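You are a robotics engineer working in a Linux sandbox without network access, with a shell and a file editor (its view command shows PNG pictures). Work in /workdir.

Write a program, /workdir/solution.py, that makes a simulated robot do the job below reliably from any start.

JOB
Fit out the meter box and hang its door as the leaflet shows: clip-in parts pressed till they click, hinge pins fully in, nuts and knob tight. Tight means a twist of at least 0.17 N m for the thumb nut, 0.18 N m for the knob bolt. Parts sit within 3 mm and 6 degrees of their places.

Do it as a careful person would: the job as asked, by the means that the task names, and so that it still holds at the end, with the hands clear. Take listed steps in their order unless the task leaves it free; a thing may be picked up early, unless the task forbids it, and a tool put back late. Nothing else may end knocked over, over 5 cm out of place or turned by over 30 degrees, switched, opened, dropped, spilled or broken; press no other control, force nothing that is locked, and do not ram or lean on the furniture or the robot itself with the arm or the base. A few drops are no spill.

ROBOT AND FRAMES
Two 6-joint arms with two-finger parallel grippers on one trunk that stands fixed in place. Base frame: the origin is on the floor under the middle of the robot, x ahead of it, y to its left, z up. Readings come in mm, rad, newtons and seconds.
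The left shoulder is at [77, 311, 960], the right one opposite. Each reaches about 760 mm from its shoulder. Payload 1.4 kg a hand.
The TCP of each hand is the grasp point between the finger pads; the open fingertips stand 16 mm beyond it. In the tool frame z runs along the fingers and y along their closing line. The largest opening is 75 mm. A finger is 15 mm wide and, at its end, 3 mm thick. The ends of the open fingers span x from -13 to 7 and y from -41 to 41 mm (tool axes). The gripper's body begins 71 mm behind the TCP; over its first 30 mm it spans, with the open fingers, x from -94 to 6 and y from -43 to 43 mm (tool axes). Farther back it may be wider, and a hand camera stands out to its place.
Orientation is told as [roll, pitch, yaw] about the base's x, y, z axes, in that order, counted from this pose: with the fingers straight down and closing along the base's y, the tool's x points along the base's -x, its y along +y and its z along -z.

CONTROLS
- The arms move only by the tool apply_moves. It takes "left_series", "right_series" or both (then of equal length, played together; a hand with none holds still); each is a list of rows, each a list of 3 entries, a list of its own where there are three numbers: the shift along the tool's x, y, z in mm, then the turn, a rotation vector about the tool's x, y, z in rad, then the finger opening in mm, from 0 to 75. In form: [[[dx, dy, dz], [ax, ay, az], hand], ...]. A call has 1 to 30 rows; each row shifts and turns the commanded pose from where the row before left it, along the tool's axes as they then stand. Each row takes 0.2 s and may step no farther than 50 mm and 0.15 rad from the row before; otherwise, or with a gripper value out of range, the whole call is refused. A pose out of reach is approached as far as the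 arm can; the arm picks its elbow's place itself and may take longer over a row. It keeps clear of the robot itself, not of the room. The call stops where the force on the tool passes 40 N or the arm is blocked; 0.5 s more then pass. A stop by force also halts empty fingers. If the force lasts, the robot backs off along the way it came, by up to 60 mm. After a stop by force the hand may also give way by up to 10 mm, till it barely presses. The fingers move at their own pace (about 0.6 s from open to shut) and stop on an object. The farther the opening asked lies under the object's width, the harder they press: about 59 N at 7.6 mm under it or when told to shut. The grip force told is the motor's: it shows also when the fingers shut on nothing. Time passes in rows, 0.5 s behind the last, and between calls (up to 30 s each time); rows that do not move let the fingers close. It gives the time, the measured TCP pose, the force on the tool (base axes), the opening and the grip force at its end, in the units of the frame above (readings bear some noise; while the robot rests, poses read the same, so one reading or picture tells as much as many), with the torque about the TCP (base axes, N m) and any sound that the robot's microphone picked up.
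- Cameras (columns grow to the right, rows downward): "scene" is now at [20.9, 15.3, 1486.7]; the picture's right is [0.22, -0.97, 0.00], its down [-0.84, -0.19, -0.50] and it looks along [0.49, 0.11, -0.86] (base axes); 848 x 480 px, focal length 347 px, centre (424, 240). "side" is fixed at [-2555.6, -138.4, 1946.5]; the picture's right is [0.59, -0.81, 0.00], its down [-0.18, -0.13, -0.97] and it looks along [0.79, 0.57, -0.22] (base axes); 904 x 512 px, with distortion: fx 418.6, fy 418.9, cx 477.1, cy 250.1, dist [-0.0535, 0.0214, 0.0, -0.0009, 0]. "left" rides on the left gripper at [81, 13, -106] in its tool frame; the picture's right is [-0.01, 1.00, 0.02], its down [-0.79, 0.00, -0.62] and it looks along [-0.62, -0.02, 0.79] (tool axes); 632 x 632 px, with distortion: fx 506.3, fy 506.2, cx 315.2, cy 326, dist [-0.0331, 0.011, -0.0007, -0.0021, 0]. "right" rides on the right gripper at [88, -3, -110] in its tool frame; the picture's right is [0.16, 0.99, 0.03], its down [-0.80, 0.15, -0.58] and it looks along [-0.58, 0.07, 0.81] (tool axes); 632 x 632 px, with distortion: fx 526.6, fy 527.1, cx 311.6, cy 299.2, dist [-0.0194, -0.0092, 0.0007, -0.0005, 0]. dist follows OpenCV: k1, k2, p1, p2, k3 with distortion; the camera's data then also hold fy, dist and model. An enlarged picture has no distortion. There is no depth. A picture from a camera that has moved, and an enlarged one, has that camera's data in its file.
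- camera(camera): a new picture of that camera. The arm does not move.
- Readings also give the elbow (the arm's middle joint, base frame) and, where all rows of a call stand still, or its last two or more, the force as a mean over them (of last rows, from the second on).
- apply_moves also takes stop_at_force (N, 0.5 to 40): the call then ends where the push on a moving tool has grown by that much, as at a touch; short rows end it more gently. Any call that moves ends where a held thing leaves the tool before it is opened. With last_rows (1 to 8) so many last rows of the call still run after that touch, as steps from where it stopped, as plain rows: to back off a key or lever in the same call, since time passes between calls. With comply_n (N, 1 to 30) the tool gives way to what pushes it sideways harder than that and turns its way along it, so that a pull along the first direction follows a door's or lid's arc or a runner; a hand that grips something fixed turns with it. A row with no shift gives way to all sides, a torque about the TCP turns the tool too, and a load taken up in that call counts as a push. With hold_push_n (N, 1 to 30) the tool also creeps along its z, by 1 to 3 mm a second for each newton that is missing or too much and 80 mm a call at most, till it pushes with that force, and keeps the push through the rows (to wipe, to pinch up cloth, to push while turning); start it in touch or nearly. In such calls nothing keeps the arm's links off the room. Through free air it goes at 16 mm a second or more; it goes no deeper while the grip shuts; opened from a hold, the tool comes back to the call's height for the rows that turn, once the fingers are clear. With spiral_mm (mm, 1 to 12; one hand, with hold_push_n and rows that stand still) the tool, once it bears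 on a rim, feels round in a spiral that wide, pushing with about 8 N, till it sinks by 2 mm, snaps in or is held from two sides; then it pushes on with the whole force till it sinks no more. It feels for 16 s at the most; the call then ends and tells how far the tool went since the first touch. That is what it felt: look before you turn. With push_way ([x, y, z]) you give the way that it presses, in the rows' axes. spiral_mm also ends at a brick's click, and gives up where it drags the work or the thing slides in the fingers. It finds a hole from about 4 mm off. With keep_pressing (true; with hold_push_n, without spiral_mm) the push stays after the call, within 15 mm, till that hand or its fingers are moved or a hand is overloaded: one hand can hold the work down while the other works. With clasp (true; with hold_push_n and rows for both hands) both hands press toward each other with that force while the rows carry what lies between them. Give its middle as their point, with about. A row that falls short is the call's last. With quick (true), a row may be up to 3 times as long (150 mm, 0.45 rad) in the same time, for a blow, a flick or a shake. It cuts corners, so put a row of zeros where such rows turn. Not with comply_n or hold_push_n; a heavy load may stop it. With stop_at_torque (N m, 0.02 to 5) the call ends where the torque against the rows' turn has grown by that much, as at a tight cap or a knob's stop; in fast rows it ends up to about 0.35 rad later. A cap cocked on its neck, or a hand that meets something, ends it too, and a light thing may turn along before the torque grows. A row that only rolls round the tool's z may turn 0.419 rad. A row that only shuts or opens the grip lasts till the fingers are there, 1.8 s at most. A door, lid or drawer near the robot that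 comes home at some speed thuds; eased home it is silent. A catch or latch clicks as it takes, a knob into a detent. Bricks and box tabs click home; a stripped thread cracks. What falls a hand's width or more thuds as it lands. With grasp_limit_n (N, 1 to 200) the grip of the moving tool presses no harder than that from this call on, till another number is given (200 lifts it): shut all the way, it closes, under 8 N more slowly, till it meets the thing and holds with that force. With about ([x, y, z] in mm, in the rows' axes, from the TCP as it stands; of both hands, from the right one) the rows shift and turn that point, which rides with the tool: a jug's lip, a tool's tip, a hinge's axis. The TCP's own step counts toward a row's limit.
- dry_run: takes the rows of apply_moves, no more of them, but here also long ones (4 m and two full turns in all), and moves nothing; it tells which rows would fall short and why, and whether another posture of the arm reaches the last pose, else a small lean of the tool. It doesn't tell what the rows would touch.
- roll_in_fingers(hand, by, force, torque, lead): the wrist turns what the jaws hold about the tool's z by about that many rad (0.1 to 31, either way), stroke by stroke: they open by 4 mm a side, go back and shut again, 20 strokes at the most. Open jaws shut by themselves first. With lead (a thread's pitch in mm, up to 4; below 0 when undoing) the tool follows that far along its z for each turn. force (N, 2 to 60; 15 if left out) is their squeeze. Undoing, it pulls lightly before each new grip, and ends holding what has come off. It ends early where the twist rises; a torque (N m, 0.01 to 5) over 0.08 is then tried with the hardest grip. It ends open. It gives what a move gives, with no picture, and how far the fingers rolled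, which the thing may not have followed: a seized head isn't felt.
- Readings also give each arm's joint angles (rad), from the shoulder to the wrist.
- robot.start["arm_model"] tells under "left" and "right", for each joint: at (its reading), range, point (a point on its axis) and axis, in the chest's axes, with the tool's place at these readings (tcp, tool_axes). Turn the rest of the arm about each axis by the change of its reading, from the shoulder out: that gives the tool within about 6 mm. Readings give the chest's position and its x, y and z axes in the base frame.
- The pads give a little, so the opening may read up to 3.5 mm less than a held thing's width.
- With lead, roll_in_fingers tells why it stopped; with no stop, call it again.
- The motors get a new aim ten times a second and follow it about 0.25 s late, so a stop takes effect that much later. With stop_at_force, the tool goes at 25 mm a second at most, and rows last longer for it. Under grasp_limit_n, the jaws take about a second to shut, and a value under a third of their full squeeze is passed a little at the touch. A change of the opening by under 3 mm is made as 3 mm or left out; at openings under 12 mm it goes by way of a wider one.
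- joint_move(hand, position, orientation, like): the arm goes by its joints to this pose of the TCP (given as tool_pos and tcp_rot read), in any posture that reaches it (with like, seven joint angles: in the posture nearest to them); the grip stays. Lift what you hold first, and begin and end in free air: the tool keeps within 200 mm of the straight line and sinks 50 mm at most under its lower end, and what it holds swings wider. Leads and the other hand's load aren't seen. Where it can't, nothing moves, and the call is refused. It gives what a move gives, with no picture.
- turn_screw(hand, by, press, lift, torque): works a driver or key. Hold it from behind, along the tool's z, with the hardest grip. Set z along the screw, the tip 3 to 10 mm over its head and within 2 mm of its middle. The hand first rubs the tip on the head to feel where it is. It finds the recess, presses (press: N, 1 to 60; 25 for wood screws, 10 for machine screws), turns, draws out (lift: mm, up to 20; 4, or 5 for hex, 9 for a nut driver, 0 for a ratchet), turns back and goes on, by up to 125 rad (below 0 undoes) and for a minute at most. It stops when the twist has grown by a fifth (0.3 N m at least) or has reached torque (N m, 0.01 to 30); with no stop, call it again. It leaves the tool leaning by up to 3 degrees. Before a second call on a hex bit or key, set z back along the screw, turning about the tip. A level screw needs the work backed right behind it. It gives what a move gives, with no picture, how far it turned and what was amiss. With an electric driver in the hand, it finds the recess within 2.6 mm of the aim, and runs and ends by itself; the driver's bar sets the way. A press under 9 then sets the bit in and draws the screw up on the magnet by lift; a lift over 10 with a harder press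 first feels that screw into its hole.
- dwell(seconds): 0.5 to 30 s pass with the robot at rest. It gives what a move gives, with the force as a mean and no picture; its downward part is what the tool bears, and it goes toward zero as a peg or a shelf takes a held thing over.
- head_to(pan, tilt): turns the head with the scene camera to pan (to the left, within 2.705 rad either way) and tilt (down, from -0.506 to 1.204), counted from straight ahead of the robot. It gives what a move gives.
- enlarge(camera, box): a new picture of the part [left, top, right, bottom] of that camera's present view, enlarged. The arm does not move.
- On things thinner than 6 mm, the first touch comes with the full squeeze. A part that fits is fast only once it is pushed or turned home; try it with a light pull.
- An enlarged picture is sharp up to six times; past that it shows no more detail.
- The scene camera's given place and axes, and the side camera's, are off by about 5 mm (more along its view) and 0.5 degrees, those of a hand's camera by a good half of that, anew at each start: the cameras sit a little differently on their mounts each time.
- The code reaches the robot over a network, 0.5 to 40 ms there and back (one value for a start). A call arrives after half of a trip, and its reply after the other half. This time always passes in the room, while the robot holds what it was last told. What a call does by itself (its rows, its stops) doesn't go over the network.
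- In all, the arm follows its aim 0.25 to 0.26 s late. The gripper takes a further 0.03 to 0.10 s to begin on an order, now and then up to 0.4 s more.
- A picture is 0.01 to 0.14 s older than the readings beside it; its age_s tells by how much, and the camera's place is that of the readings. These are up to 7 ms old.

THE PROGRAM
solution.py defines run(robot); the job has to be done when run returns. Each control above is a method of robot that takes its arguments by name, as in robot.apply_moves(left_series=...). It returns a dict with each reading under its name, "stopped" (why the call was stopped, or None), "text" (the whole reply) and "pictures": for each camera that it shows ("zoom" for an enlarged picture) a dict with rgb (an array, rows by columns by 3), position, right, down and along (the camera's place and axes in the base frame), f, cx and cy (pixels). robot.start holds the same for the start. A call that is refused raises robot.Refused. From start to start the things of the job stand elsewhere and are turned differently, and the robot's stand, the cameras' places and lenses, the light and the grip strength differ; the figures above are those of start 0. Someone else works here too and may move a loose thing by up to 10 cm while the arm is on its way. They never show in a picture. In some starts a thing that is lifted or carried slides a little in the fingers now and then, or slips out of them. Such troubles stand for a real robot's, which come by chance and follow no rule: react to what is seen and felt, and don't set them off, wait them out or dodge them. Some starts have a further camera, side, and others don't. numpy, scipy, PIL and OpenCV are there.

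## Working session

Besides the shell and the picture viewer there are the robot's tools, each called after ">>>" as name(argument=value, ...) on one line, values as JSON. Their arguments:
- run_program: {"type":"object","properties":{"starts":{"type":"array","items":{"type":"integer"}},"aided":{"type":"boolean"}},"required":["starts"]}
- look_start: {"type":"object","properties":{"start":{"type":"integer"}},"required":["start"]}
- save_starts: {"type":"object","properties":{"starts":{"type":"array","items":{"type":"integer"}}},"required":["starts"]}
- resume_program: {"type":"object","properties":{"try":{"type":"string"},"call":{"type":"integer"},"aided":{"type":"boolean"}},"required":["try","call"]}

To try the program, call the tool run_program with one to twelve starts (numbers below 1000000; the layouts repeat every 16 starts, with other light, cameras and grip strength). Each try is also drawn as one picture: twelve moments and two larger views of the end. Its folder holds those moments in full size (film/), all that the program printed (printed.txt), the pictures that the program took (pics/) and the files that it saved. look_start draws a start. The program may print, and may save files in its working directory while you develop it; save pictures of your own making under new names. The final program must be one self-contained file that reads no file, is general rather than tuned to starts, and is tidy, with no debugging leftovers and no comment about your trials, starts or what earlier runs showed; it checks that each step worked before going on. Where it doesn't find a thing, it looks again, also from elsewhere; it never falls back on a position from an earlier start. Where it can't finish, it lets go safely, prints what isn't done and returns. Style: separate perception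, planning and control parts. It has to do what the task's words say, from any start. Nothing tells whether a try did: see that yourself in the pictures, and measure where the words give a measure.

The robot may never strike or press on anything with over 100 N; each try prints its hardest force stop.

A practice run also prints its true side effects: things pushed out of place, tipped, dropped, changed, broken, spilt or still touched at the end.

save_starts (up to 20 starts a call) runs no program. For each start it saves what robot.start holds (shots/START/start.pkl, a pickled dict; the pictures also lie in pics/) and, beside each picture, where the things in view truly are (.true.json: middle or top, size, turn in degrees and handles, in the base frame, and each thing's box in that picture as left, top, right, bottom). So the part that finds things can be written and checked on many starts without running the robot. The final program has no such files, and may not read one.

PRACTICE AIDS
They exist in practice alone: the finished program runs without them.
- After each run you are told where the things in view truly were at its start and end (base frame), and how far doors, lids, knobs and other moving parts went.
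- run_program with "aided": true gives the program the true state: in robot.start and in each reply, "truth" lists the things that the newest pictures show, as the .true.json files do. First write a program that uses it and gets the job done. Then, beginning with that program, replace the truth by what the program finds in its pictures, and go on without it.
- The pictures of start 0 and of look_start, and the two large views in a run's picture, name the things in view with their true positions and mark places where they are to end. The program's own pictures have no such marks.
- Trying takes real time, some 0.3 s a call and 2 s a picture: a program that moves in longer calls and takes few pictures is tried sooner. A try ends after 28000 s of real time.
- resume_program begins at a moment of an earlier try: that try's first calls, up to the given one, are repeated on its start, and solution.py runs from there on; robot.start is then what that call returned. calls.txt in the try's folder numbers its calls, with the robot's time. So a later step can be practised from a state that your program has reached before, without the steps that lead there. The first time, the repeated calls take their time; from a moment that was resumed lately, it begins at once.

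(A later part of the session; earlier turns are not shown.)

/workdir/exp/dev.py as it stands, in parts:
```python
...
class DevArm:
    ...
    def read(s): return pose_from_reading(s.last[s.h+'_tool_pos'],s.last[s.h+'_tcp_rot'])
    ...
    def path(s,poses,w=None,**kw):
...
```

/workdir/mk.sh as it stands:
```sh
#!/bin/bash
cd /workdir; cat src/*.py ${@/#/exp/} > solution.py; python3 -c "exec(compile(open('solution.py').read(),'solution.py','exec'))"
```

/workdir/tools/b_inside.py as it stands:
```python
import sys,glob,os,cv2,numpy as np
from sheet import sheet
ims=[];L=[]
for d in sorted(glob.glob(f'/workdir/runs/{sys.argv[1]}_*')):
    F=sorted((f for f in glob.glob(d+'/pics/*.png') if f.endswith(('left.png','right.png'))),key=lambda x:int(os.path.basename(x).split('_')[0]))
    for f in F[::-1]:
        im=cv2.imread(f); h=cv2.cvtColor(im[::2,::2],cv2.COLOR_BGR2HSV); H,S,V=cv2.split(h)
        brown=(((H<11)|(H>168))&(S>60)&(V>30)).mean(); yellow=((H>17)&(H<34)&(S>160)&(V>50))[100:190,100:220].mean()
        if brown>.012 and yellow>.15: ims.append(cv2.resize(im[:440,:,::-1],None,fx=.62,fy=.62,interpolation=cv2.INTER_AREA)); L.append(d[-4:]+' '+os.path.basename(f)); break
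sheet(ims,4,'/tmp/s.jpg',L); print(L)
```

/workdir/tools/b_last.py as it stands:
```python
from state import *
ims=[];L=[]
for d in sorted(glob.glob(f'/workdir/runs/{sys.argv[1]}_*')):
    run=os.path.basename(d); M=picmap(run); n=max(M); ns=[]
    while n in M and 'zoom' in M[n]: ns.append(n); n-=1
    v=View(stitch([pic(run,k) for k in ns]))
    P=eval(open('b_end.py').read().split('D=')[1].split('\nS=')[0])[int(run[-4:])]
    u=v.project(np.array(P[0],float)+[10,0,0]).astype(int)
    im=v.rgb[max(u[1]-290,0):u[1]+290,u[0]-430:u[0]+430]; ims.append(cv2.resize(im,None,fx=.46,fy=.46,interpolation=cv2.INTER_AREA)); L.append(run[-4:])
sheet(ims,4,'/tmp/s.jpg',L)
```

>>> run_program(starts=[22,35,41], aided=true)

```text
start 22: the program crashed; ended at 420 s after 214 calls; force stops 0; side effects: the hand isn't clear of meter nut0; picture: runs/065_start22/film.png
truly, at the start (base frame, mm): fuse board middle [781.0, -334.0, 770.0], turned 148.0 degrees; case door middle [680.0, 341.0, 781.0], turned 82.0 degrees; hinge pin middle [501.0, 402.0, 782.0], turned 93.0 degrees; hinge pin middle [546.0, 402.0, 782.0], turned 93.0 degrees; cable grommet middle [451.0, 69.0, 755.0], turned 175.0 degrees; cable grommet middle [541.0, 214.0, 769.0], turned 115.0 degrees; earth grommet middle [490.0, 220.0, 769.0], turned -126.0 degrees; thumb nut middle [464.0, -130.0, 757.0], turned -89.0 degrees; fuse carrier middle [498.0, -391.0, 763.0], turned -90.0 degrees; fuse carrier middle [480.0, -317.0, 768.0], turned 172.0 degrees; fuse carrier middle [487.0, -240.0, 768.0], turned 71.0 degrees; neutral link middle [535.0, -356.0, 770.0], turned -80.0 degrees; main switch middle [624.0, -339.0, 770.0], turned 2.0 degrees; electric meter middle [516.0, -181.0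, 777.0], turned -101.0 degrees; terminal cover middle [549.0, -289.0, 769.0], turned 39.0 degrees; sight window middle [497.0, 159.0, 768.0], turned -174.0 degrees
truly, at the end (base frame, mm): fuse board middle [781.0, -334.0, 770.0], turned 148.0 degrees; case door middle [680.0, 341.0, 781.0], turned 82.0 degrees; hinge pin middle [501.0, 402.0, 782.0], turned 180.0 degrees; hinge pin middle [546.0, 402.0, 782.0], turned 180.0 degrees; cable grommet middle [451.0, 69.0, 755.0], turned 175.0 degrees; cable grommet middle [541.0, 214.0, 769.0], turned 115.0 degrees; earth grommet middle [490.0, 220.0, 769.0], turned -126.0 degrees; thumb nut middle [517.0, 6.0, 769.0], turned -158.0 degrees; thumb nut middle [576.0, -351.0, 771.0], turned -170.0 degrees; fuse carrier middle [498.0, -391.0, 763.0], turned -89.0 degrees; fuse carrier middle [480.0, -317.0, 768.0], turned 172.0 degrees; fuse carrier middle [487.0, -240.0, 768.0], turned 71.0 degrees; neutral link middle [535.0, -356.0, 770.0], turned -80.0 degrees; main switch middle [624.0, -339.0, 770.0], turned 2.0 degrees; electric meter middle [516.0, -181.0, 777.0], turned -101.0 degrees; terminal cover middle [549.0, -289.0, 769.0], turned 39.0 degrees
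[83 188s] laid: true [55] seen 90
[104 228s] righted: true [0] seen 0
[140 284s] laid: true [55] seen 55
[155 314s] righted: true [0] seen 1
[190 370s] laid: true [55] seen 55
[214 420s] righted: true [0] seen 0
Traceback (most recent call last):
  File "solution.py", line 3000, in run
    raise RuntimeError('practice test over')
RuntimeError: practice test over

start 35: the program crashed; ended at 364 s after 218 calls; force stops 0; side effects: the hand isn't clear of meter nut0; picture: runs/065_start35/film.png
truly, at the start (base frame, mm): fuse board middle [699.0, -147.0, 755.0], turned 90.0 degrees; case door middle [702.0, 416.0, 766.0], turned 93.0 degrees; hinge pin middle [522.0, 494.0, 767.0], turned 89.0 degrees; hinge pin middle [567.0, 491.0, 767.0], turned 89.0 degrees; cable grommet middle [527.0, 287.0, 754.0], turned -99.0 degrees; cable grommet middle [452.0, 200.0, 740.0], turned 154.0 degrees; earth grommet middle [438.0, -44.0, 740.0], turned 29.0 degrees; thumb nut middle [426.0, -179.0, 740.0], turned 4.0 degrees; thumb nut middle [496.0, 27.0, 754.0], turned 89.0 degrees; fuse carrier middle [482.0, 161.0, 753.0], turned -74.0 degrees; fuse carrier middle [454.0, -253.0, 753.0], turned 74.0 degrees; fuse carrier middle [484.0, -189.0, 753.0], turned -87.0 degrees; neutral link middle [508.0, -124.0, 755.0], turned 18.0 degrees; main switch middle [587.0, -238.0, 765.0], turned -84.0 degrees; electric meter middle [572.0, -51.0, 762.0], turned -81.0 degrees; terminal cover middle [462.0, -139.0, 754.0], turned 159.0 degrees
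truly, at the end (base frame, mm): fuse board middle [699.0, -147.0, 755.0], turned 90.0 degrees; case door middle [702.0, 416.0, 766.0], turned 93.0 degrees; hinge pin middle [567.0, 491.0, 767.0], turned 176.0 degrees; cable grommet middle [527.0, 287.0, 754.0], turned -99.0 degrees; cable grommet middle [452.0, 200.0, 740.0], turned 154.0 degrees; earth grommet middle [438.0, -44.0, 740.0], turned 29.0 degrees; thumb nut middle [519.0, 225.0, 754.0], turned 23.0 degrees; thumb nut middle [496.0, 27.0, 754.0], turned 89.0 degrees; fuse carrier middle [482.0, 161.0, 753.0], turned -74.0 degrees; fuse carrier middle [454.0, -253.0, 753.0], turned 75.0 degrees; fuse carrier middle [484.0, -189.0, 753.0], turned -87.0 degrees; neutral link middle [508.0, -124.0, 755.0], turned 18.0 degrees; main switch middle [587.0, -238.0, 765.0], turned -84.0 degrees; electric meter middle [572.0, -51.0, 762.0], turned -81.0 degrees; terminal cover middle [462.0, -139.0, 754.0], turned 159.0 degrees; sight window middle [512.0, 351.0, 752.0], turned -127.0 degrees
[84 153s] laid: true [55] seen 55
[103 192s] righted: true [0] seen 0
[141 236s] laid: true [55] seen 55
[160 276s] righted: true [0] seen 0
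[201 329s] laid: true [55] seen 55
[218 364s] righted: true [0] seen 1
Traceback (most recent call last):
  File "solution.py", line 3000, in run
    raise RuntimeError('practice test over')
RuntimeError: practice test over

start 41: the program crashed; ended at 374 s after 210 calls; force stops 0; side effects: the hand isn't clear of meter nut1; picture: runs/065_start41/film.png
truly, at the start (base frame, mm): fuse board middle [643.0, -155.0, 757.0], turned 82.0 degrees; case door middle [589.0, 439.0, 769.0], turned 90.0 degrees; hinge pin middle [391.0, 520.0, 770.0], turned 93.0 degrees; hinge pin middle [439.0, 521.0, 770.0], turned 93.0 degrees; cable grommet middle [394.0, 2.0, 756.0], turned 103.0 degrees; cable grommet middle [443.0, -37.0, 756.0], turned 81.0 degrees; earth grommet middle [355.0, 223.0, 742.0], turned -96.0 degrees; thumb nut middle [407.0, 228.0, 756.0], turned 103.0 degrees; thumb nut middle [385.0, -45.0, 756.0], turned 55.0 degrees; fuse carrier middle [417.0, 80.0, 755.0], turned -108.0 degrees; fuse carrier middle [392.0, -225.0, 755.0], turned -87.0 degrees; fuse carrier middle [386.0, -124.0, 755.0], turned 50.0 degrees; main switch middle [477.0, -112.0, 757.0], turned -122.0 degrees; electric meter middle [376.0, 166.0, 765.0], turned -83.0 degrees; terminal cover middle [467.0, -192.0, 756.0], turned 96.0 degrees; sight window middle [395.0, 289.0, 754.0], turned 64.0 degrees
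truly, at the end (base frame, mm): fuse board middle [643.0, -155.0, 757.0], turned 82.0 degrees; case door middle [589.0, 439.0, 769.0], turned 90.0 degrees; hinge pin middle [390.0, 520.0, 770.0], turned 180.0 degrees; hinge pin middle [438.0, 521.0, 770.0], turned 180.0 degrees; cable grommet middle [394.0, 2.0, 756.0], turned 103.0 degrees; cable grommet middle [443.0, -37.0, 756.0], turned 81.0 degrees; earth grommet middle [355.0, 223.0, 742.0], turned -96.0 degrees; thumb nut middle [407.0, 228.0, 756.0], turned 103.0 degrees; thumb nut middle [434.0, 351.0, 756.0], turned -141.0 degrees; fuse carrier middle [417.0, 80.0, 755.0], turned -108.0 degrees; fuse carrier middle [392.0, -225.0, 755.0], turned -87.0 degrees; fuse carrier middle [386.0, -124.0, 755.0], turned 50.0 degrees; neutral link middle [524.0, -256.0, 757.0], turned 169.0 degrees; main switch middle [477.0, -112.0, 757.0], turned -122.0 degrees; electric meter middle [376.0, 166.0, 765.0], turned -83.0 degrees; terminal cover middle [467.0, -192.0, 756.0], turned 96.0 degrees
[95 204s] laid: true [55] seen 55
[111 232s] righted: true [0] seen 0
[145 275s] laid: true [55] seen 56
[161 308s] righted: true [0] seen 3
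[194 344s] laid: true [55] seen 55
[210 374s] righted: true [0] seen 1
Traceback (most recent call last):
  File "solution.py", line 3000, in run
    raise RuntimeError('practice test over')
RuntimeError: practice test over
```

```bash
cd /workdir && ./mk.sh && md5sum solution.py bak/47/solution.py; grep -h "find thumb nut" runs/065_*/log.txt | cut -c1-120
```

```text
142ca27db1b41d12bf6972c7edc77b36  solution.py
142ca27db1b41d12bf6972c7edc77b36  bak/47/solution.py
[47 98s]    find thumb nut [(0.6, array([ 546., -417.,  753.])), (0.26, array([ 456., -135.,  755.]))]
[47 98s]    find thumb nut [(0.33, array([ 459., -135.,  756.]))]
[81 174s]    find thumb nut [(0.61, array([ 567., -358.,  768.])), (0.47, array([ 459., -135.,  756.]))]
[81 174s]    find thumb nut [(0.37, array([ 459., -135.,  756.]))]
[83 188s]    find thumb nut [(0.41, array([ 458., -134.,  756.]))]
[140 284s]    find thumb nut [(0.44, array([ 590., -246.,  768.]))]
[140 284s]    find thumb nut [(0.44, array([ 590., -246.,  768.]))]
[190 370s]    find thumb nut [(0.62, array([516.,   0., 768.]))]
[50 89s]    find thumb nut [(0.72, array([ 422., -178.,  740.])), (0.67, array([493.,  27., 753.]))]
[84 153s]    find thumb nut [(0.68, array([ 509., -255.,  756.]))]
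[141 236s]    find thumb nut [(0.64, array([491., -81., 756.]))]
[201 329s]    find thumb nut [(0.62, array([503.,  82., 756.]))]
[51 106s]    find thumb nut [(0.78, array([415., 230., 758.])), (0.6, array([394., -43., 758.]))]
[82 168s]    find thumb nut [(0.21, array([ 452., -260.,  760.]))]
[82 168s]    find thumb nut [(0.21, array([ 452., -260.,  760.]))]
[85 181s]    find thumb nut [(0.18, array([ 452., -253.,  761.]))]
[88 186s]    find thumb nut [(0.25, array([ 451., -256.,  761.]))]
[90 191s]    find thumb nut [(0.2, array([ 453., -263.,  761.]))]
[95 204s]    find thumb nut [(0.53, array([ 450., -255.,  760.]))]
[145 275s]    find thumb nut [(0.61, array([410., -61., 760.]))]
[194 344s]    find thumb nut [(0.58, array([442., 351., 760.]))]
```

>>> run_program(starts=[1036,1037,1038,1039,1040,1041,1042,1043,1044,1046], aided=false)

```text
start 1036: the program ran to its end; ended at 2248 s after 1297 calls; force stops 0; side effects: none; picture: runs/066_start1036/film.png
truly, at the start (base frame, mm): fuse board middle [697.0, -96.0, 767.0], turned 94.0 degrees; case door middle [620.0, 453.0, 778.0], turned 99.0 degrees; hinge pin middle [422.0, 524.0, 779.0], turned 92.0 degrees; hinge pin middle [467.0, 528.0, 779.0], turned 92.0 degrees; cable grommet middle [492.0, -22.0, 766.0], turned -163.0 degrees; cable grommet middle [460.0, 179.0, 766.0], turned -155.0 degrees; earth grommet middle [398.0, 201.0, 752.0], turned -166.0 degrees; thumb nut middle [406.0, 54.0, 752.0], turned 153.0 degrees; thumb nut middle [406.0, 164.0, 752.0], turned 77.0 degrees; fuse carrier middle [521.0, -286.0, 751.0], turned 7.0 degrees; fuse carrier middle [536.0, -134.0, 765.0], turned 123.0 degrees; fuse carrier middle [459.0, -123.0, 765.0], turned -60.0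 degrees; neutral link middle [494.0, -180.0, 767.0], turned -135.0 degrees; main switch middle [615.0, -148.0, 767.0], turned -174.0 degrees; electric meter middle [579.0, -57.0, 774.0], turned 25.0 degrees; terminal cover middle [475.0, -229.0, 766.0], turned 139.0 degrees
truly, at the end (base frame, mm): fuse board middle [621.0, 182.0, 786.0], turned -84.0 degrees; case door middle [601.0, 182.0, 834.0], turned -84.0 degrees; hinge pin middle [711.0, 79.0, 827.0], turned -163.0 degrees; hinge pin middle [687.0, 304.0, 827.0], turned 17.0 degrees; electric meter middle [620.0, 209.0, 797.0], turned -84.0 degrees; sight window middle [635.0, 212.0, 830.0], turned 96.0 degrees; knob bolt middle [519.0, 172.0, 830.0], turned 138.0 degrees
All parts are fitted.

start 1037: the program ran to its end; ended at 2505 s after 1502 calls; force stops 1, the hardest at 40 N; side effects: none; picture: runs/066_start1037/film.png
truly, at the start (base frame, mm): fuse board middle [732.0, -184.0, 763.0], turned 81.0 degrees; case door middle [674.0, 431.0, 774.0], turned 87.0 degrees; hinge pin middle [495.0, 514.0, 775.0], turned 86.0 degrees; hinge pin middle [540.0, 513.0, 775.0], turned 86.0 degrees; cable grommet middle [518.0, 218.0, 762.0], turned 129.0 degrees; cable grommet middle [475.0, 286.0, 762.0], turned 138.0 degrees; earth grommet middle [468.0, 192.0, 762.0], turned 81.0 degrees; thumb nut middle [454.0, 22.0, 762.0], turned 46.0 degrees; thumb nut middle [438.0, -307.0, 747.0], turned 148.0 degrees; fuse carrier middle [477.0, -284.0, 761.0], turned -146.0 degrees; fuse carrier middle [497.0, -120.0, 761.0], turned 174.0 degrees; fuse carrier middle [449.0, -165.0, 761.0], turned -84.0 degrees; neutral link middle [469.0, -234.0, 763.0], turned -93.0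 degrees; main switch middle [545.0, -145.0, 763.0], turned 54.0 degrees; electric meter middle [519.0, -48.0, 770.0], turned 72.0 degrees; terminal cover middle [550.0, -221.0, 762.0], turned -84.0 degrees
truly, at the end (base frame, mm): fuse board middle [667.0, 146.0, 782.0], turned -91.0 degrees; case door middle [647.0, 147.0, 832.0], turned -92.0 degrees; hinge pin middle [746.0, 27.0, 825.0], turned 178.0 degrees; hinge pin middle [752.0, 260.0, 825.0], turned 10.0 degrees; fuse carrier middle [689.0, 55.0, 797.0], turned -91.0 degrees; fuse carrier middle [691.0, 116.0, 797.0], turned -91.0 degrees; fuse carrier middle [690.0, 85.0, 797.0], turned -91.0 degrees; neutral link middle [630.0, 112.0, 786.0], turned -91.0 degrees; main switch middle [694.0, 230.0, 796.0], turned -92.0 degrees; electric meter middle [670.0, 174.0, 793.0], turned -91.0 degrees; terminal cover middle [641.0, 174.0, 792.0], turned -92.0 degrees; sight window middle [686.0, 173.0, 828.0], turned 88.0 degrees; knob bolt middle [562.0, 149.0, 828.0], turned -33.0 degrees
Trying again after trouble: stopped in row 3 (left hand): the force on the tool passed its limit at 40 N (the readings are from after the stop); the commanded pose is now the measured one
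Trying again after trouble: stopped in row 6 (left hand): the held thing left the tool; the commanded pose is now the measured one
Trying again after trouble: the fingers shut to 0.0 mm on the 51.5 mm of the main switch
All parts are fitted.

start 1038: the program ran to its end; ended at 2464 s after 1463 calls; force stops 0; side effects: none; picture: runs/066_start1038/film.png
truly, at the start (base frame, mm): fuse board middle [707.0, -405.0, 758.0], turned -85.0 degrees; case door middle [703.0, 290.0, 769.0], turned -93.0 degrees; hinge pin middle [518.0, 354.0, 770.0], turned 85.0 degrees; hinge pin middle [565.0, 352.0, 770.0], turned 85.0 degrees; cable grommet middle [511.0, 132.0, 757.0], turned -96.0 degrees; cable grommet middle [520.0, -40.0, 757.0], turned -132.0 degrees; earth grommet middle [467.0, 150.0, 742.0], turned -42.0 degrees; thumb nut middle [452.0, -163.0, 742.0], turned 164.0 degrees; thumb nut middle [452.0, -72.0, 742.0], turned -145.0 degrees; fuse carrier middle [603.0, -453.0, 755.0], turned 21.0 degrees; fuse carrier middle [496.0, -393.0, 755.0], turned -70.0 degrees; fuse carrier middle [510.0, -308.0, 755.0], turned 9.0 degrees; neutral link middle [463.0, -301.0, 758.0], turned 103.0 degrees; main switch middle [574.0, -422.0, 757.0], turned 93.0 degrees; electric meter middle [573.0, -208.0, 765.0], turned 82.0 degrees; terminal cover middle [603.0, -329.0, 756.0], turned 117.0 degrees
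truly, at the end (base frame, mm): case door middle [657.0, -35.0, 829.0], turned -92.0 degrees; hinge pin middle [758.0, -160.0, 822.0], turned -20.0 degrees; hinge pin middle [766.0, 81.0, 822.0], turned 177.0 degrees; electric meter middle [681.0, -8.0, 789.0], turned -92.0 degrees; sight window middle [698.0, -8.0, 825.0], turned -92.0 degrees; knob bolt middle [569.0, -32.0, 825.0], turned 2.0 degrees
Trying again after trouble: stopped in row 6 (left hand): the held thing left the tool; the commanded pose is now the measured one
Trying again after trouble: the hinge pin does not enter its seat
All parts are fitted.

start 1039: the program ran to its end; ended at 2027 s after 1138 calls; force stops 0; side effects: none; picture: runs/066_start1039/film.png
truly, at the start (base frame, mm): fuse board middle [704.0, -370.0, 768.0], turned -54.0 degrees; case door middle [648.0, 367.0, 779.0], turned 88.0 degrees; hinge pin middle [448.0, 451.0, 780.0], turned 92.0 degrees; hinge pin middle [496.0, 451.0, 780.0], turned 92.0 degrees; cable grommet middle [460.0, 167.0, 767.0], turned -64.0 degrees; cable grommet middle [425.0, 136.0, 767.0], turned 174.0 degrees; earth grommet middle [435.0, 20.0, 767.0], turned -141.0 degrees; thumb nut middle [472.0, 16.0, 766.0], turned 108.0 degrees; thumb nut middle [396.0, -294.0, 751.0], turned 127.0 degrees; fuse carrier middle [453.0, -33.0, 765.0], turned 34.0 degrees; fuse carrier middle [430.0, -180.0, 765.0], turned -139.0 degrees; fuse carrier middle [488.0, -222.0, 765.0], turned 93.0 degrees; neutral link middle [440.0, -266.0, 768.0], turned 29.0 degrees; electric meter middle [563.0, -167.0, 775.0], turned -4.0 degrees; terminal cover middle [550.0, -243.0, 766.0], turned -14.0 degrees; sight window middle [456.0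, 247.0, 765.0], turned 178.0 degrees
truly, at the end (base frame, mm): case door middle [602.0, 67.0, 839.0], turned -88.0 degrees; hinge pin middle [711.0, -52.0, 832.0], turned -176.0 degrees; hinge pin middle [705.0, 191.0, 832.0], turned 170.0 degrees; electric meter middle [625.0, 95.0, 799.0], turned -88.0 degrees; sight window middle [641.0, 97.0, 835.0], turned 91.0 degrees; knob bolt middle [513.0, 64.0, 836.0], turned 30.0 degrees
All parts are fitted.

start 1040: the program ran to its end; ended at 2093 s after 1193 calls; force stops 0; side effects: none; picture: runs/066_start1040/film.png
truly, at the start (base frame, mm): fuse board middle [674.0, -261.0, 766.0], turned -65.0 degrees; case door middle [596.0, 370.0, 777.0], turned 91.0 degrees; hinge pin middle [406.0, 432.0, 778.0], turned 88.0 degrees; hinge pin middle [451.0, 433.0, 778.0], turned 88.0 degrees; cable grommet middle [404.0, 174.0, 765.0], turned 21.0 degrees; cable grommet middle [435.0, 106.0, 765.0], turned -2.0 degrees; earth grommet middle [362.0, 326.0, 751.0], turned 11.0 degrees; thumb nut middle [435.0, -105.0, 765.0], turned -48.0 degrees; thumb nut middle [365.0, -47.0, 750.0], turned -156.0 degrees; fuse carrier middle [415.0, 53.0, 764.0], turned 134.0 degrees; fuse carrier middle [418.0, -298.0, 764.0], turned 118.0 degrees; fuse carrier middle [450.0, -220.0, 764.0], turned 36.0 degrees; neutral link middle [390.0, -278.0, 766.0], turned 59.0 degrees; main switch middle [485.0, -316.0, 766.0], turned -151.0 degrees; electric meter middle [533.0, -130.0, 773.0], turned 119.0 degrees; terminal cover middle [519.0, -252.0, 765.0], turned -75.0 degrees
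truly, at the end (base frame, mm): fuse board middle [587.0, 74.0, 785.0], turned -88.0 degrees; case door middle [567.0, 74.0, 834.0], turned -88.0 degrees; hinge pin middle [670.0, -37.0, 827.0], turned -10.0 degrees; hinge pin middle [664.0, 192.0, 827.0], turned 179.0 degrees; fuse carrier middle [612.0, 46.0, 799.0], turned -88.0 degrees; fuse carrier middle [613.0, 16.0, 799.0], turned -88.0 degrees; electric meter middle [589.0, 102.0, 796.0], turned -88.0 degrees; terminal cover middle [559.0, 101.0, 794.0], turned -89.0 degrees; sight window middle [604.0, 103.0, 830.0], turned -88.0 degrees; knob bolt middle [483.0, 72.0, 830.0], turned 82.0 degrees
All parts are fitted.

start 1041: the program ran to its end; ended at 2444 s after 1454 calls; force stops 0; side effects: none; picture: runs/066_start1041/film.png
truly, at the start (base frame, mm): fuse board middle [657.0, -399.0, 758.0], turned 86.0 degrees; case door middle [671.0, 210.0, 769.0], turned 77.0 degrees; hinge pin middle [506.0, 290.0, 770.0], turned 86.0 degrees; hinge pin middle [550.0, 284.0, 770.0], turned 12.0 degrees; cable grommet middle [402.0, -128.0, 743.0], turned 7.0 degrees; cable grommet middle [568.0, -240.0, 757.0], turned -157.0 degrees; earth grommet middle [420.0, -52.0, 743.0], turned 128.0 degrees; thumb nut middle [521.0, 109.0, 757.0], turned -51.0 degrees; thumb nut middle [372.0, -370.0, 743.0], turned -119.0 degrees; fuse carrier middle [416.0, -245.0, 756.0], turned 112.0 degrees; fuse carrier middle [397.0, -404.0, 756.0], turned -43.0 degrees; fuse carrier middle [473.0, -385.0, 756.0], turned 53.0 degrees; neutral link middle [435.0, -420.0, 758.0], turned 77.0 degrees; electric meter middle [525.0, -312.0, 765.0], turned -149.0 degrees; terminal cover middle [547.0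, -399.0, 757.0], turned 106.0 degrees; sight window middle [475.0, 86.0, 756.0], turned -149.0 degrees
truly, at the end (base frame, mm): case door middle [608.0, -85.0, 825.0], turned -96.0 degrees; hinge pin middle [695.0, -209.0, 819.0], turned -7.0 degrees; hinge pin middle [719.0, 19.0, 819.0], turned -3.0 degrees; electric meter middle [633.0, -61.0, 788.0], turned -96.0 degrees; sight window middle [649.0, -61.0, 822.0], turned 83.0 degrees; knob bolt middle [525.0, -76.0, 822.0], turned 157.0 degrees
Trying again after trouble: a pose is out of reach
Trying again after trouble: stopped in row 8 (right hand): the held thing left the tool; the commanded pose is now the measured one
Trying again after trouble: the fuse carrier is no longer where it was
All parts are fitted.

start 1042: the program ran to its end; ended at 2316 s after 1369 calls; force stops 0; side effects: none; picture: runs/066_start1042/film.png
truly, at the start (base frame, mm): fuse board middle [636.0, -176.0, 764.0], turned -89.0 degrees; case door middle [568.0, 402.0, 775.0], turned 91.0 degrees; hinge pin middle [383.0, 464.0, 776.0], turned 90.0 degrees; hinge pin middle [429.0, 466.0, 776.0], turned 90.0 degrees; cable grommet middle [352.0, 235.0, 750.0], turned -92.0 degrees; cable grommet middle [344.0, 182.0, 752.0], turned -85.0 degrees; earth grommet middle [354.0, 59.0, 748.0], turned -165.0 degrees; thumb nut middle [362.0, -36.0, 748.0], turned 102.0 degrees; thumb nut middle [391.0, -80.0, 762.0], turned -62.0 degrees; fuse carrier middle [526.0, -334.0, 761.0], turned 3.0 degrees; fuse carrier middle [420.0, -281.0, 761.0], turned -63.0 degrees; fuse carrier middle [474.0, -251.0, 769.0], turned 132.0 degrees; neutral link middle [430.0, -218.0, 764.0], turned 0.0 degrees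; main switch middle [484.0, -302.0, 763.0], turned 38.0 degrees; electric meter middle [513.0, -98.0, 771.0], turned 176.0 degrees; terminal cover middle [542.0, -277.0, 762.0], turned 178.0 degrees
truly, at the end (base frame, mm): case door middle [557.0, 105.0, 832.0], turned -88.0 degrees; hinge pin middle [664.0, -7.0, 825.0], turned 0.0 degrees; hinge pin middle [654.0, 227.0, 825.0], turned 179.0 degrees; electric meter middle [578.0, 133.0, 794.0], turned -88.0 degrees; sight window middle [594.0, 134.0, 829.0], turned -88.0 degrees; knob bolt middle [472.0, 102.0, 829.0], turned -79.0 degrees
Trying again after trouble: a pose is out of reach
Trying again after trouble: a pose is out of reach
All parts are fitted.

start 1043: the program ran to its end; ended at 2581 s after 1462 calls; force stops 0; side effects: none; picture: runs/066_start1043/film.png
truly, at the start (base frame, mm): fuse board middle [699.0, -147.0, 755.0], turned 90.0 degrees; case door middle [702.0, 416.0, 766.0], turned 93.0 degrees; hinge pin middle [522.0, 494.0, 767.0], turned 89.0 degrees; hinge pin middle [567.0, 491.0, 767.0], turned 89.0 degrees; cable grommet middle [527.0, 287.0, 754.0], turned -99.0 degrees; cable grommet middle [452.0, 200.0, 740.0], turned 154.0 degrees; earth grommet middle [438.0, -44.0, 740.0], turned 29.0 degrees; thumb nut middle [426.0, -179.0, 740.0], turned 4.0 degrees; thumb nut middle [496.0, 27.0, 754.0], turned 89.0 degrees; fuse carrier middle [482.0, 161.0, 753.0], turned -74.0 degrees; fuse carrier middle [454.0, -253.0, 753.0], turned 74.0 degrees; fuse carrier middle [484.0, -189.0, 753.0], turned -87.0 degrees; neutral link middle [508.0, -124.0, 755.0], turned 18.0 degrees; main switch middle [587.0, -238.0, 765.0], turned -84.0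 degrees; electric meter middle [572.0, -51.0, 762.0], turned -81.0 degrees; terminal cover middle [462.0, -139.0, 754.0], turned 159.0 degrees
truly, at the end (base frame, mm): fuse board middle [675.0, 129.0, 774.0], turned -92.0 degrees; case door middle [655.0, 129.0, 822.0], turned -92.0 degrees; hinge pin middle [751.0, 12.0, 816.0], turned -179.0 degrees; hinge pin middle [759.0, 241.0, 816.0], turned 175.0 degrees; fuse carrier middle [698.0, 99.0, 788.0], turned -92.0 degrees; fuse carrier middle [696.0, 38.0, 788.0], turned -92.0 degrees; fuse carrier middle [697.0, 68.0, 788.0], turned -92.0 degrees; main switch middle [701.0, 212.0, 787.0], turned 88.0 degrees; electric meter middle [678.0, 156.0, 785.0], turned -92.0 degrees; terminal cover middle [649.0, 157.0, 783.0], turned -92.0 degrees; sight window middle [694.0, 155.0, 819.0], turned -92.0 degrees; knob bolt middle [571.0, 132.0, 819.0], turned 159.0 degrees
Trying again after trouble: the fingers shut to 13.7 mm on the 10.5 mm of the neutral link
All parts are fitted.

start 1044: the program ran to its end; ended at 2752 s after 1652 calls; force stops 0; side effects: none; picture: runs/066_start1044/film.png
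truly, at the start (base frame, mm): fuse board middle [739.0, -382.0, 770.0], turned 104.0 degrees; case door middle [664.0, 287.0, 781.0], turned 91.0 degrees; hinge pin middle [477.0, 349.0, 782.0], turned 92.0 degrees; hinge pin middle [524.0, 348.0, 782.0], turned 92.0 degrees; cable grommet middle [432.0, 11.0, 756.0], turned -21.0 degrees; cable grommet middle [423.0, 179.0, 758.0], turned -88.0 degrees; earth grommet middle [518.0, 141.0, 769.0], turned 36.0 degrees; thumb nut middle [502.0, -41.0, 769.0], turned -164.0 degrees; thumb nut middle [474.0, 33.0, 769.0], turned 72.0 degrees; fuse carrier middle [429.0, -430.0, 763.0], turned 179.0 degrees; fuse carrier middle [461.0, -369.0, 776.0], turned -90.0 degrees; fuse carrier middle [626.0, -404.0, 768.0], turned 65.0 degrees; neutral link middle [494.0, -308.0, 770.0], turned 90.0 degrees; main switch middle [494.0, -431.0, 770.0], turned 144.0 degrees; electric meter middle [575.0, -267.0, 777.0], turned 16.0 degrees; terminal cover middle [598.0, -352.0, 769.0], turned -139.0 degrees
truly, at the end (base frame, mm): fuse board middle [650.0, -28.0, 790.0], turned -90.0 degrees; case door middle [630.0, -26.0, 840.0], turned -90.0 degrees; hinge pin middle [734.0, -146.0, 833.0], turned -10.0 degrees; hinge pin middle [734.0, 93.0, 833.0], turned 166.0 degrees; fuse carrier middle [676.0, -121.0, 805.0], turned -90.0 degrees; fuse carrier middle [675.0, -58.0, 805.0], turned -90.0 degrees; main switch middle [675.0, 59.0, 803.0], turned -91.0 degrees; electric meter middle [653.0, 1.0, 801.0], turned -90.0 degrees; terminal cover middle [622.0, 1.0, 799.0], turned -91.0 degrees; sight window middle [670.0, 2.0, 836.0], turned 90.0 degrees; knob bolt middle [543.0, -27.0, 837.0], turned 164.0 degrees
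Trying again after trouble: a pose is out of reach
Trying again after trouble: the hinge pin does not enter its seat
All parts are fitted.

start 1046: the program ran to its end; ended at 3282 s after 1917 calls; force stops 2, the hardest at 40 N; side effects: none; picture: runs/066_start1046/film.png
truly, at the start (base frame, mm): fuse board middle [781.0, -334.0, 770.0], turned 148.0 degrees; case door middle [680.0, 341.0, 781.0], turned 82.0 degrees; hinge pin middle [501.0, 402.0, 782.0], turned 93.0 degrees; hinge pin middle [546.0, 402.0, 782.0], turned 93.0 degrees; cable grommet middle [451.0, 69.0, 755.0], turned 175.0 degrees; cable grommet middle [541.0, 214.0, 769.0], turned 115.0 degrees; earth grommet middle [490.0, 220.0, 769.0], turned -126.0 degrees; thumb nut middle [464.0, -130.0, 757.0], turned -89.0 degrees; thumb nut middle [556.0, -411.0, 755.0], turned 66.0 degrees; fuse carrier middle [498.0, -391.0, 763.0], turned -90.0 degrees; fuse carrier middle [480.0, -317.0, 768.0], turned 172.0 degrees; fuse carrier middle [487.0, -240.0, 768.0], turned 71.0 degrees; neutral link middle [535.0, -356.0, 770.0], turned -80.0 degrees; main switch middle [624.0, -339.0, 770.0], turned 2.0 degrees; electric meter middle [516.0, -181.0, 777.0], turned -101.0 degrees; terminal cover middle [549.0, -289.0, 769.0], turned 39.0 degrees
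truly, at the end (base frame, mm): fuse board middle [682.0, 45.0, 789.0], turned -86.0 degrees; case door middle [660.0, 44.0, 837.0], turned -86.0 degrees; hinge pin middle [766.0, -63.0, 830.0], turned -28.0 degrees; hinge pin middle [752.0, 163.0, 830.0], turned 14.0 degrees; electric meter middle [682.0, 72.0, 800.0], turned -86.0 degrees; sight window middle [696.0, 73.0, 833.0], turned -87.0 degrees; knob bolt middle [579.0, 38.0, 833.0], turned -52.0 degrees
Trying again after trouble: stopped in row 1 (right hand): the force on the tool passed its limit at 40 N (the readings are from after the stop); the commanded pose is now the measured one
Trying again after trouble: the thumb nut is no longer where it was
Trying again after trouble: stopped in row 1 (right hand): the force on the tool passed its limit at 40 N (the readings are from after the stop); the commanded pose is now the measured one
All parts are fitted.
```

```bash
cd /workdir/tools && md5sum ../solution.py ../bak/47/solution.py && python3 - <<'EOF'
s=open('b_end.py').read()
new='''D={1036:([601,182,834],[711,79,827],[687,304,827],[620,209,797],[635,212,830],[519,172,830]),
1037:([647,147,832],[746,27,825],[752,260,825],[670,174,793],[686,173,828],[562,149,828]),
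1038:([657,-35,829],[758,-160,822],[766,81,822],[681,-8,789],[698,-8,825],[569,-32,825]),
1039:([602,67,839],[711,-52,832],[705,191,832],[625,95,799],[641,97,835],[513,64,836]),
1040:([567,74,834],[670,-37,827],[664,192,827],[589,102,796],[604,103,830],[483,72,830]),
1041:([608,-85,825],[695,-209,819],[719,19,819],[633,-61,788],[649,-61,822],[525,-76,822]),
1042:([557,105,832],[664,-7,825],[654,227,825],[578,133,794],[594,134,829],[472,102,829]),
1043:([655,129,822],[751,12,816],[759,241,816],[678,156,785],[694,155,819],[571,132,819]),
1044:([630,-26,840],[734,-146,833],[734,93,833],[653,1,801],[670,2,836],[543,-27,837]),
1046:([660,44,837],[766,-63,830],[752,163,830],[682,72,800],[696,73,833],[579,38,833])}
S='''
open('b_end.py','w').write(s[:s.index('D={')]+new+s[s.index('\nS=')+3:])
EOF
export OMP_NUM_THREADS=1; python3 b_end.py; python3 b_last.py 066 && cp /tmp/s.jpg /tmp/last.jpg; python3 b_inside.py 066 && cp /tmp/s.jpg /tmp/inside.jpg; cd ..; python3 - <<'EOF'
import cv2,glob,numpy as np,os,itertools
num=lambda f:int(os.path.basename(f).split('_')[0]); ims=[]
for r in (1037,1046):
    prev=[]
    for k,g in itertools.groupby(sorted(glob.glob(f'runs/066_start{r}/pics/*.png'),key=num),key=lambda f:'zoom' in f):
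        g=list(g)
        if k and len(g)>8:
            for f in prev[-2:]:
                im=cv2.resize(cv2.imread(f)[:460,36:596],(290,238),interpolation=cv2.INTER_AREA); cv2.putText(im,f'{r} {num(f)}',(4,16),0,.55,(0,255,255),2); ims.append(im)
        prev=g
while len(ims)%6: ims.append(0*ims[0])
cv2.imwrite('/tmp/s2.jpg',np.vstack([np.hstack(ims[i:i+6]) for i in range(0,len(ims),6)]))
EOF
```

```text
142ca27db1b41d12bf6972c7edc77b36  ../solution.py
142ca27db1b41d12bf6972c7edc77b36  ../bak/47/solution.py
1036 scale 0.929 pins 226.3 want 224.8 residuals [1.1 0.8 0.8 1.3 0.3 0.5]
1037 scale 0.955 pins 233.1 want 231.0 residuals [0.6 1.5 0.8 1.  0.4 0.7]
1038 scale 0.992 pins 241.1 want 239.9 residuals [0.8 0.9 0.5 0.9 0.5 0.7]
1039 scale 0.999 pins 243.1 want 241.7 residuals [1.  0.5 0.9 1.2 0.5 1.4]
1040 scale 0.944 pins 229.1 want 228.4 residuals [0.6 0.3 0.7 0.4 0.3 0.5]
1041 scale 0.940 pins 229.3 want 227.5 residuals [1.2 0.8 1.1 1.  1.  0.7]
1042 scale 0.962 pins 234.2 want 232.8 residuals [1.  0.6 1.3 1.3 1.  1.4]
1043 scale 0.944 pins 229.1 want 228.4 residuals [1.3 0.3 0.8 0.5 0.7 0.7]
1044 scale 0.980 pins 239.0 want 237.3 residuals [1.1 0.8 1.  1.  0.7 1.3]
1046 scale 0.929 pins 226.4 want 224.8 residuals [0.9 0.9 0.9 0.7 0.2 0.9]
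['1036 1017_left.png', '1037 1214_left.png', '1038 944_right.png', '1039 863_right.png', '1040 902_right.png', '1041 1098_right.png', '1042 1093_left.png', '1043 1130_left.png', '1044 1099_right.png', '1046 1584_right.png']
```

View /tmp/last.jpg

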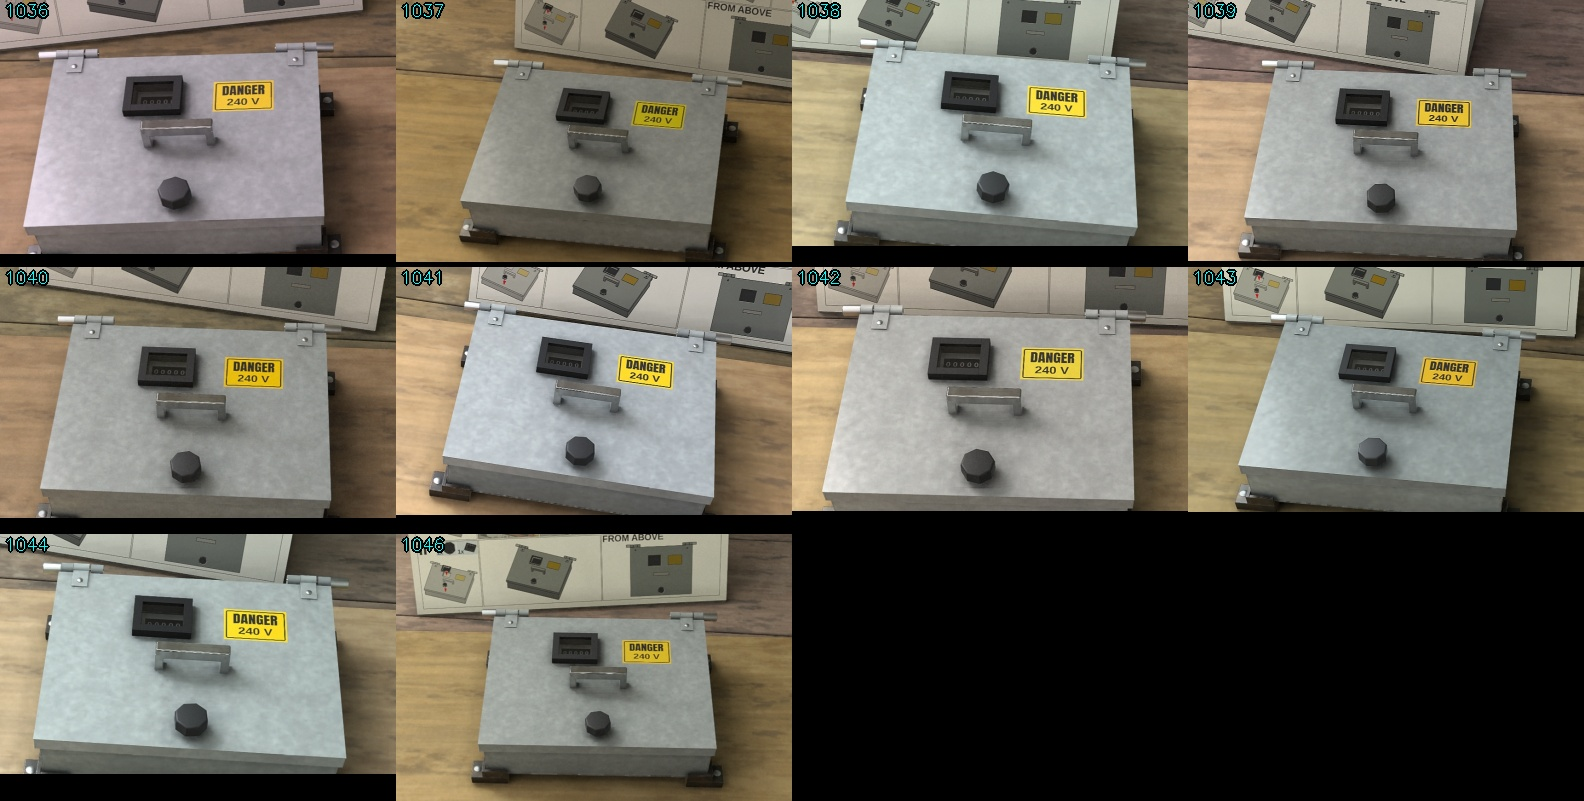

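View /tmp/inside.jpg

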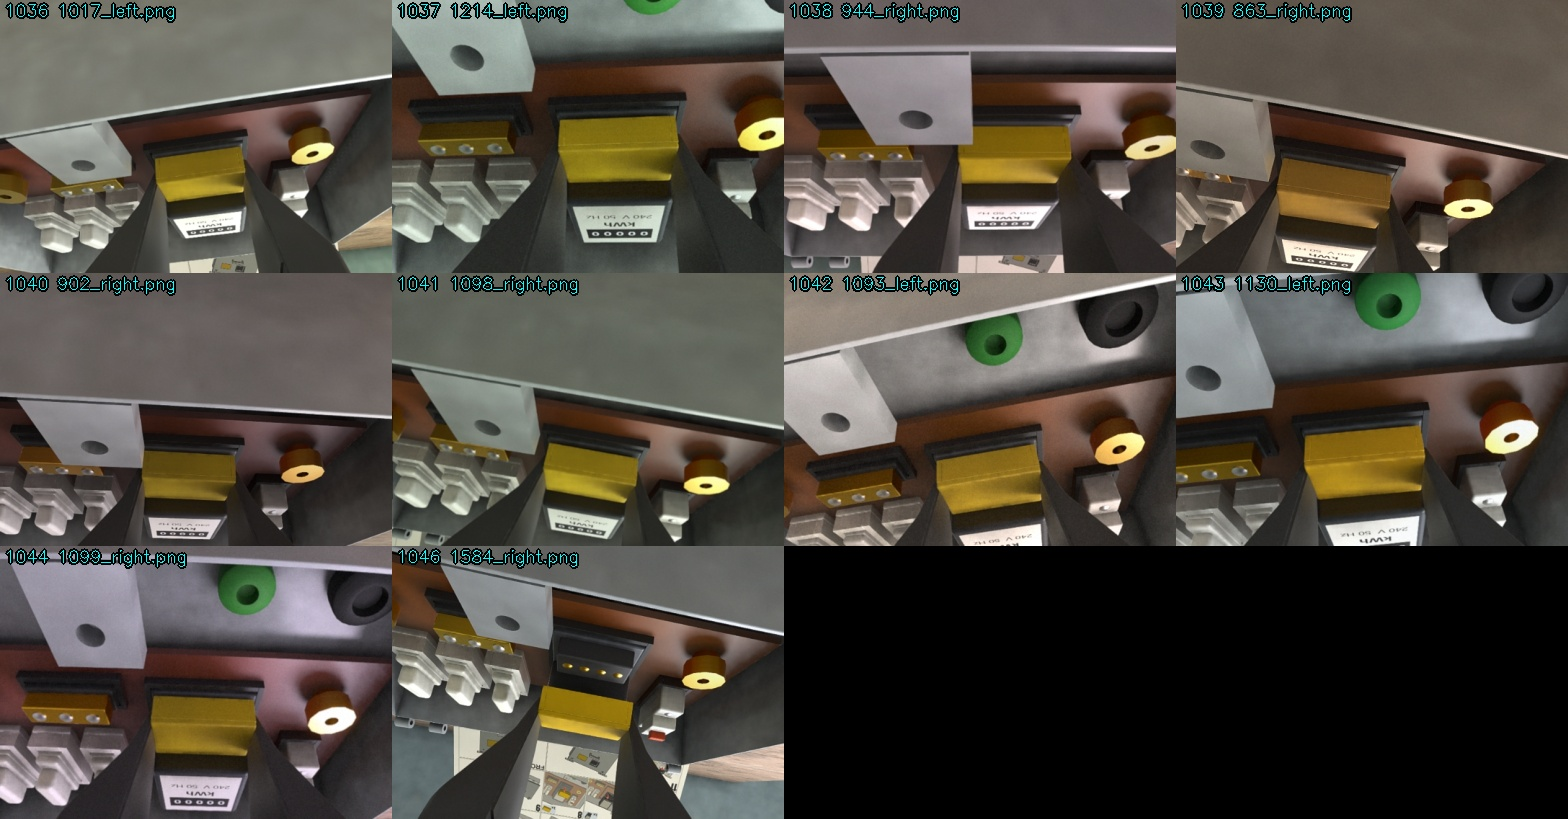

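View /tmp/s2.jpg

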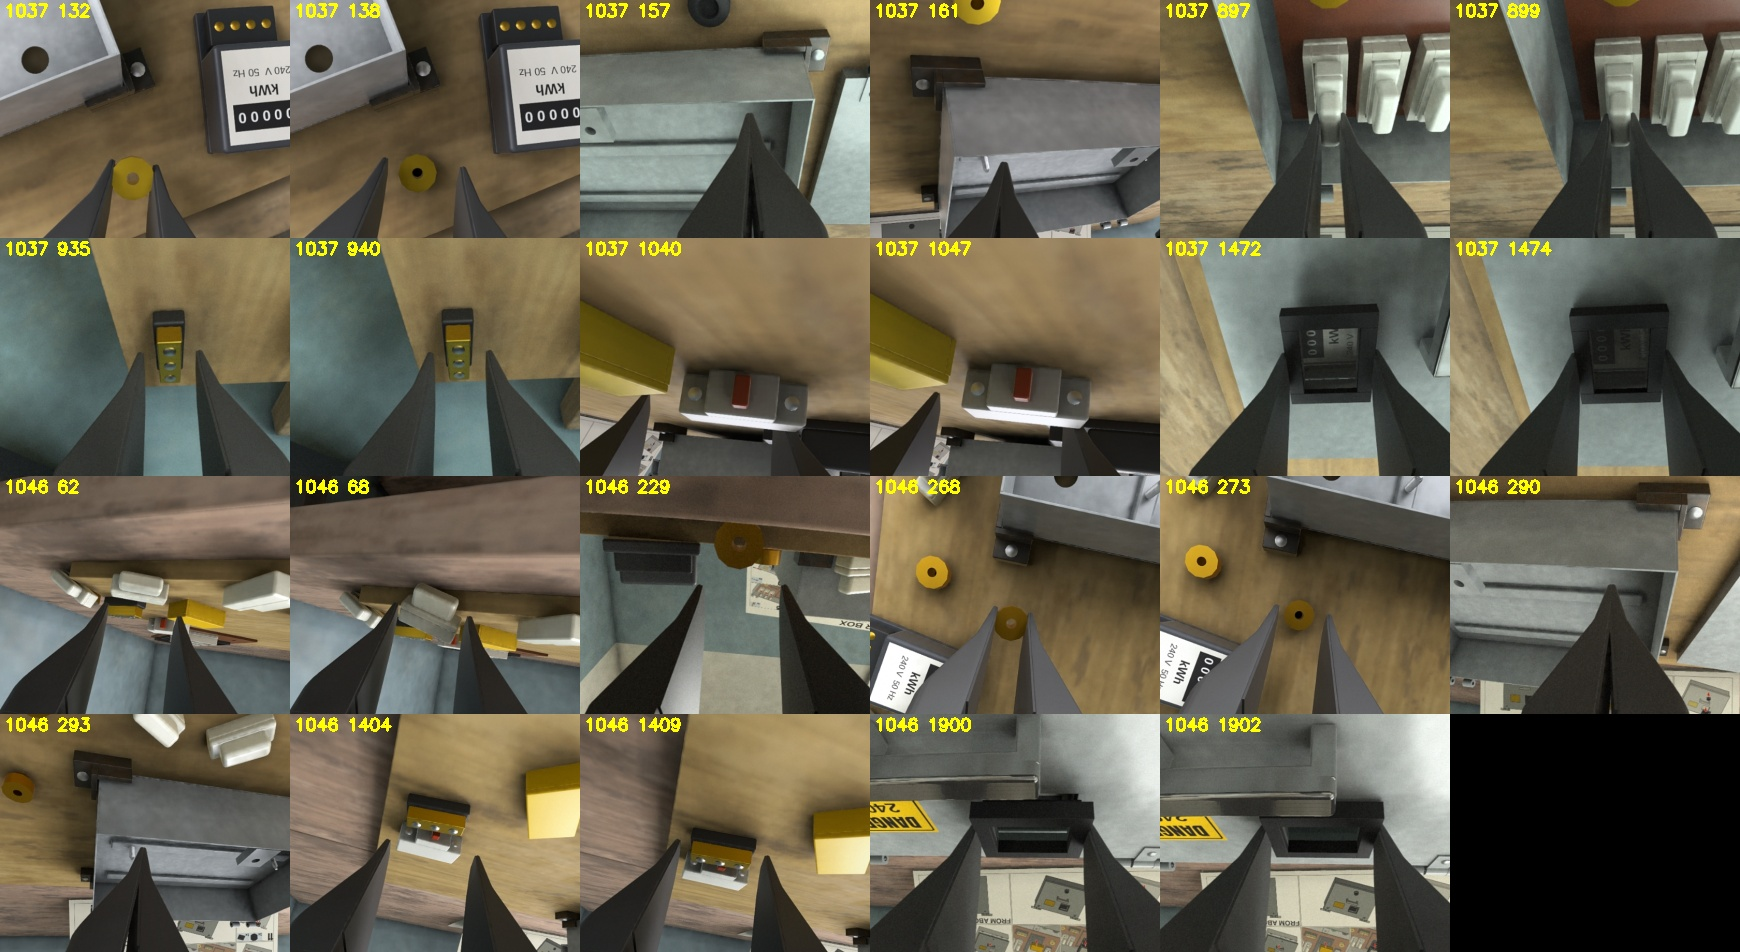

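```bash
cd /workdir && md5sum solution.py bak/47/solution.py && python3 -m py_compile solution.py && echo compiles && wc -l solution.py && grep -nE "open\(|np\.load|pickle|imread|imwrite|truth|\.save\(" solution.py | head
```

```text
142ca27db1b41d12bf6972c7edc77b36  solution.py
142ca27db1b41d12bf6972c7edc77b36  bak/47/solution.py
compiles
2871 solution.py
```

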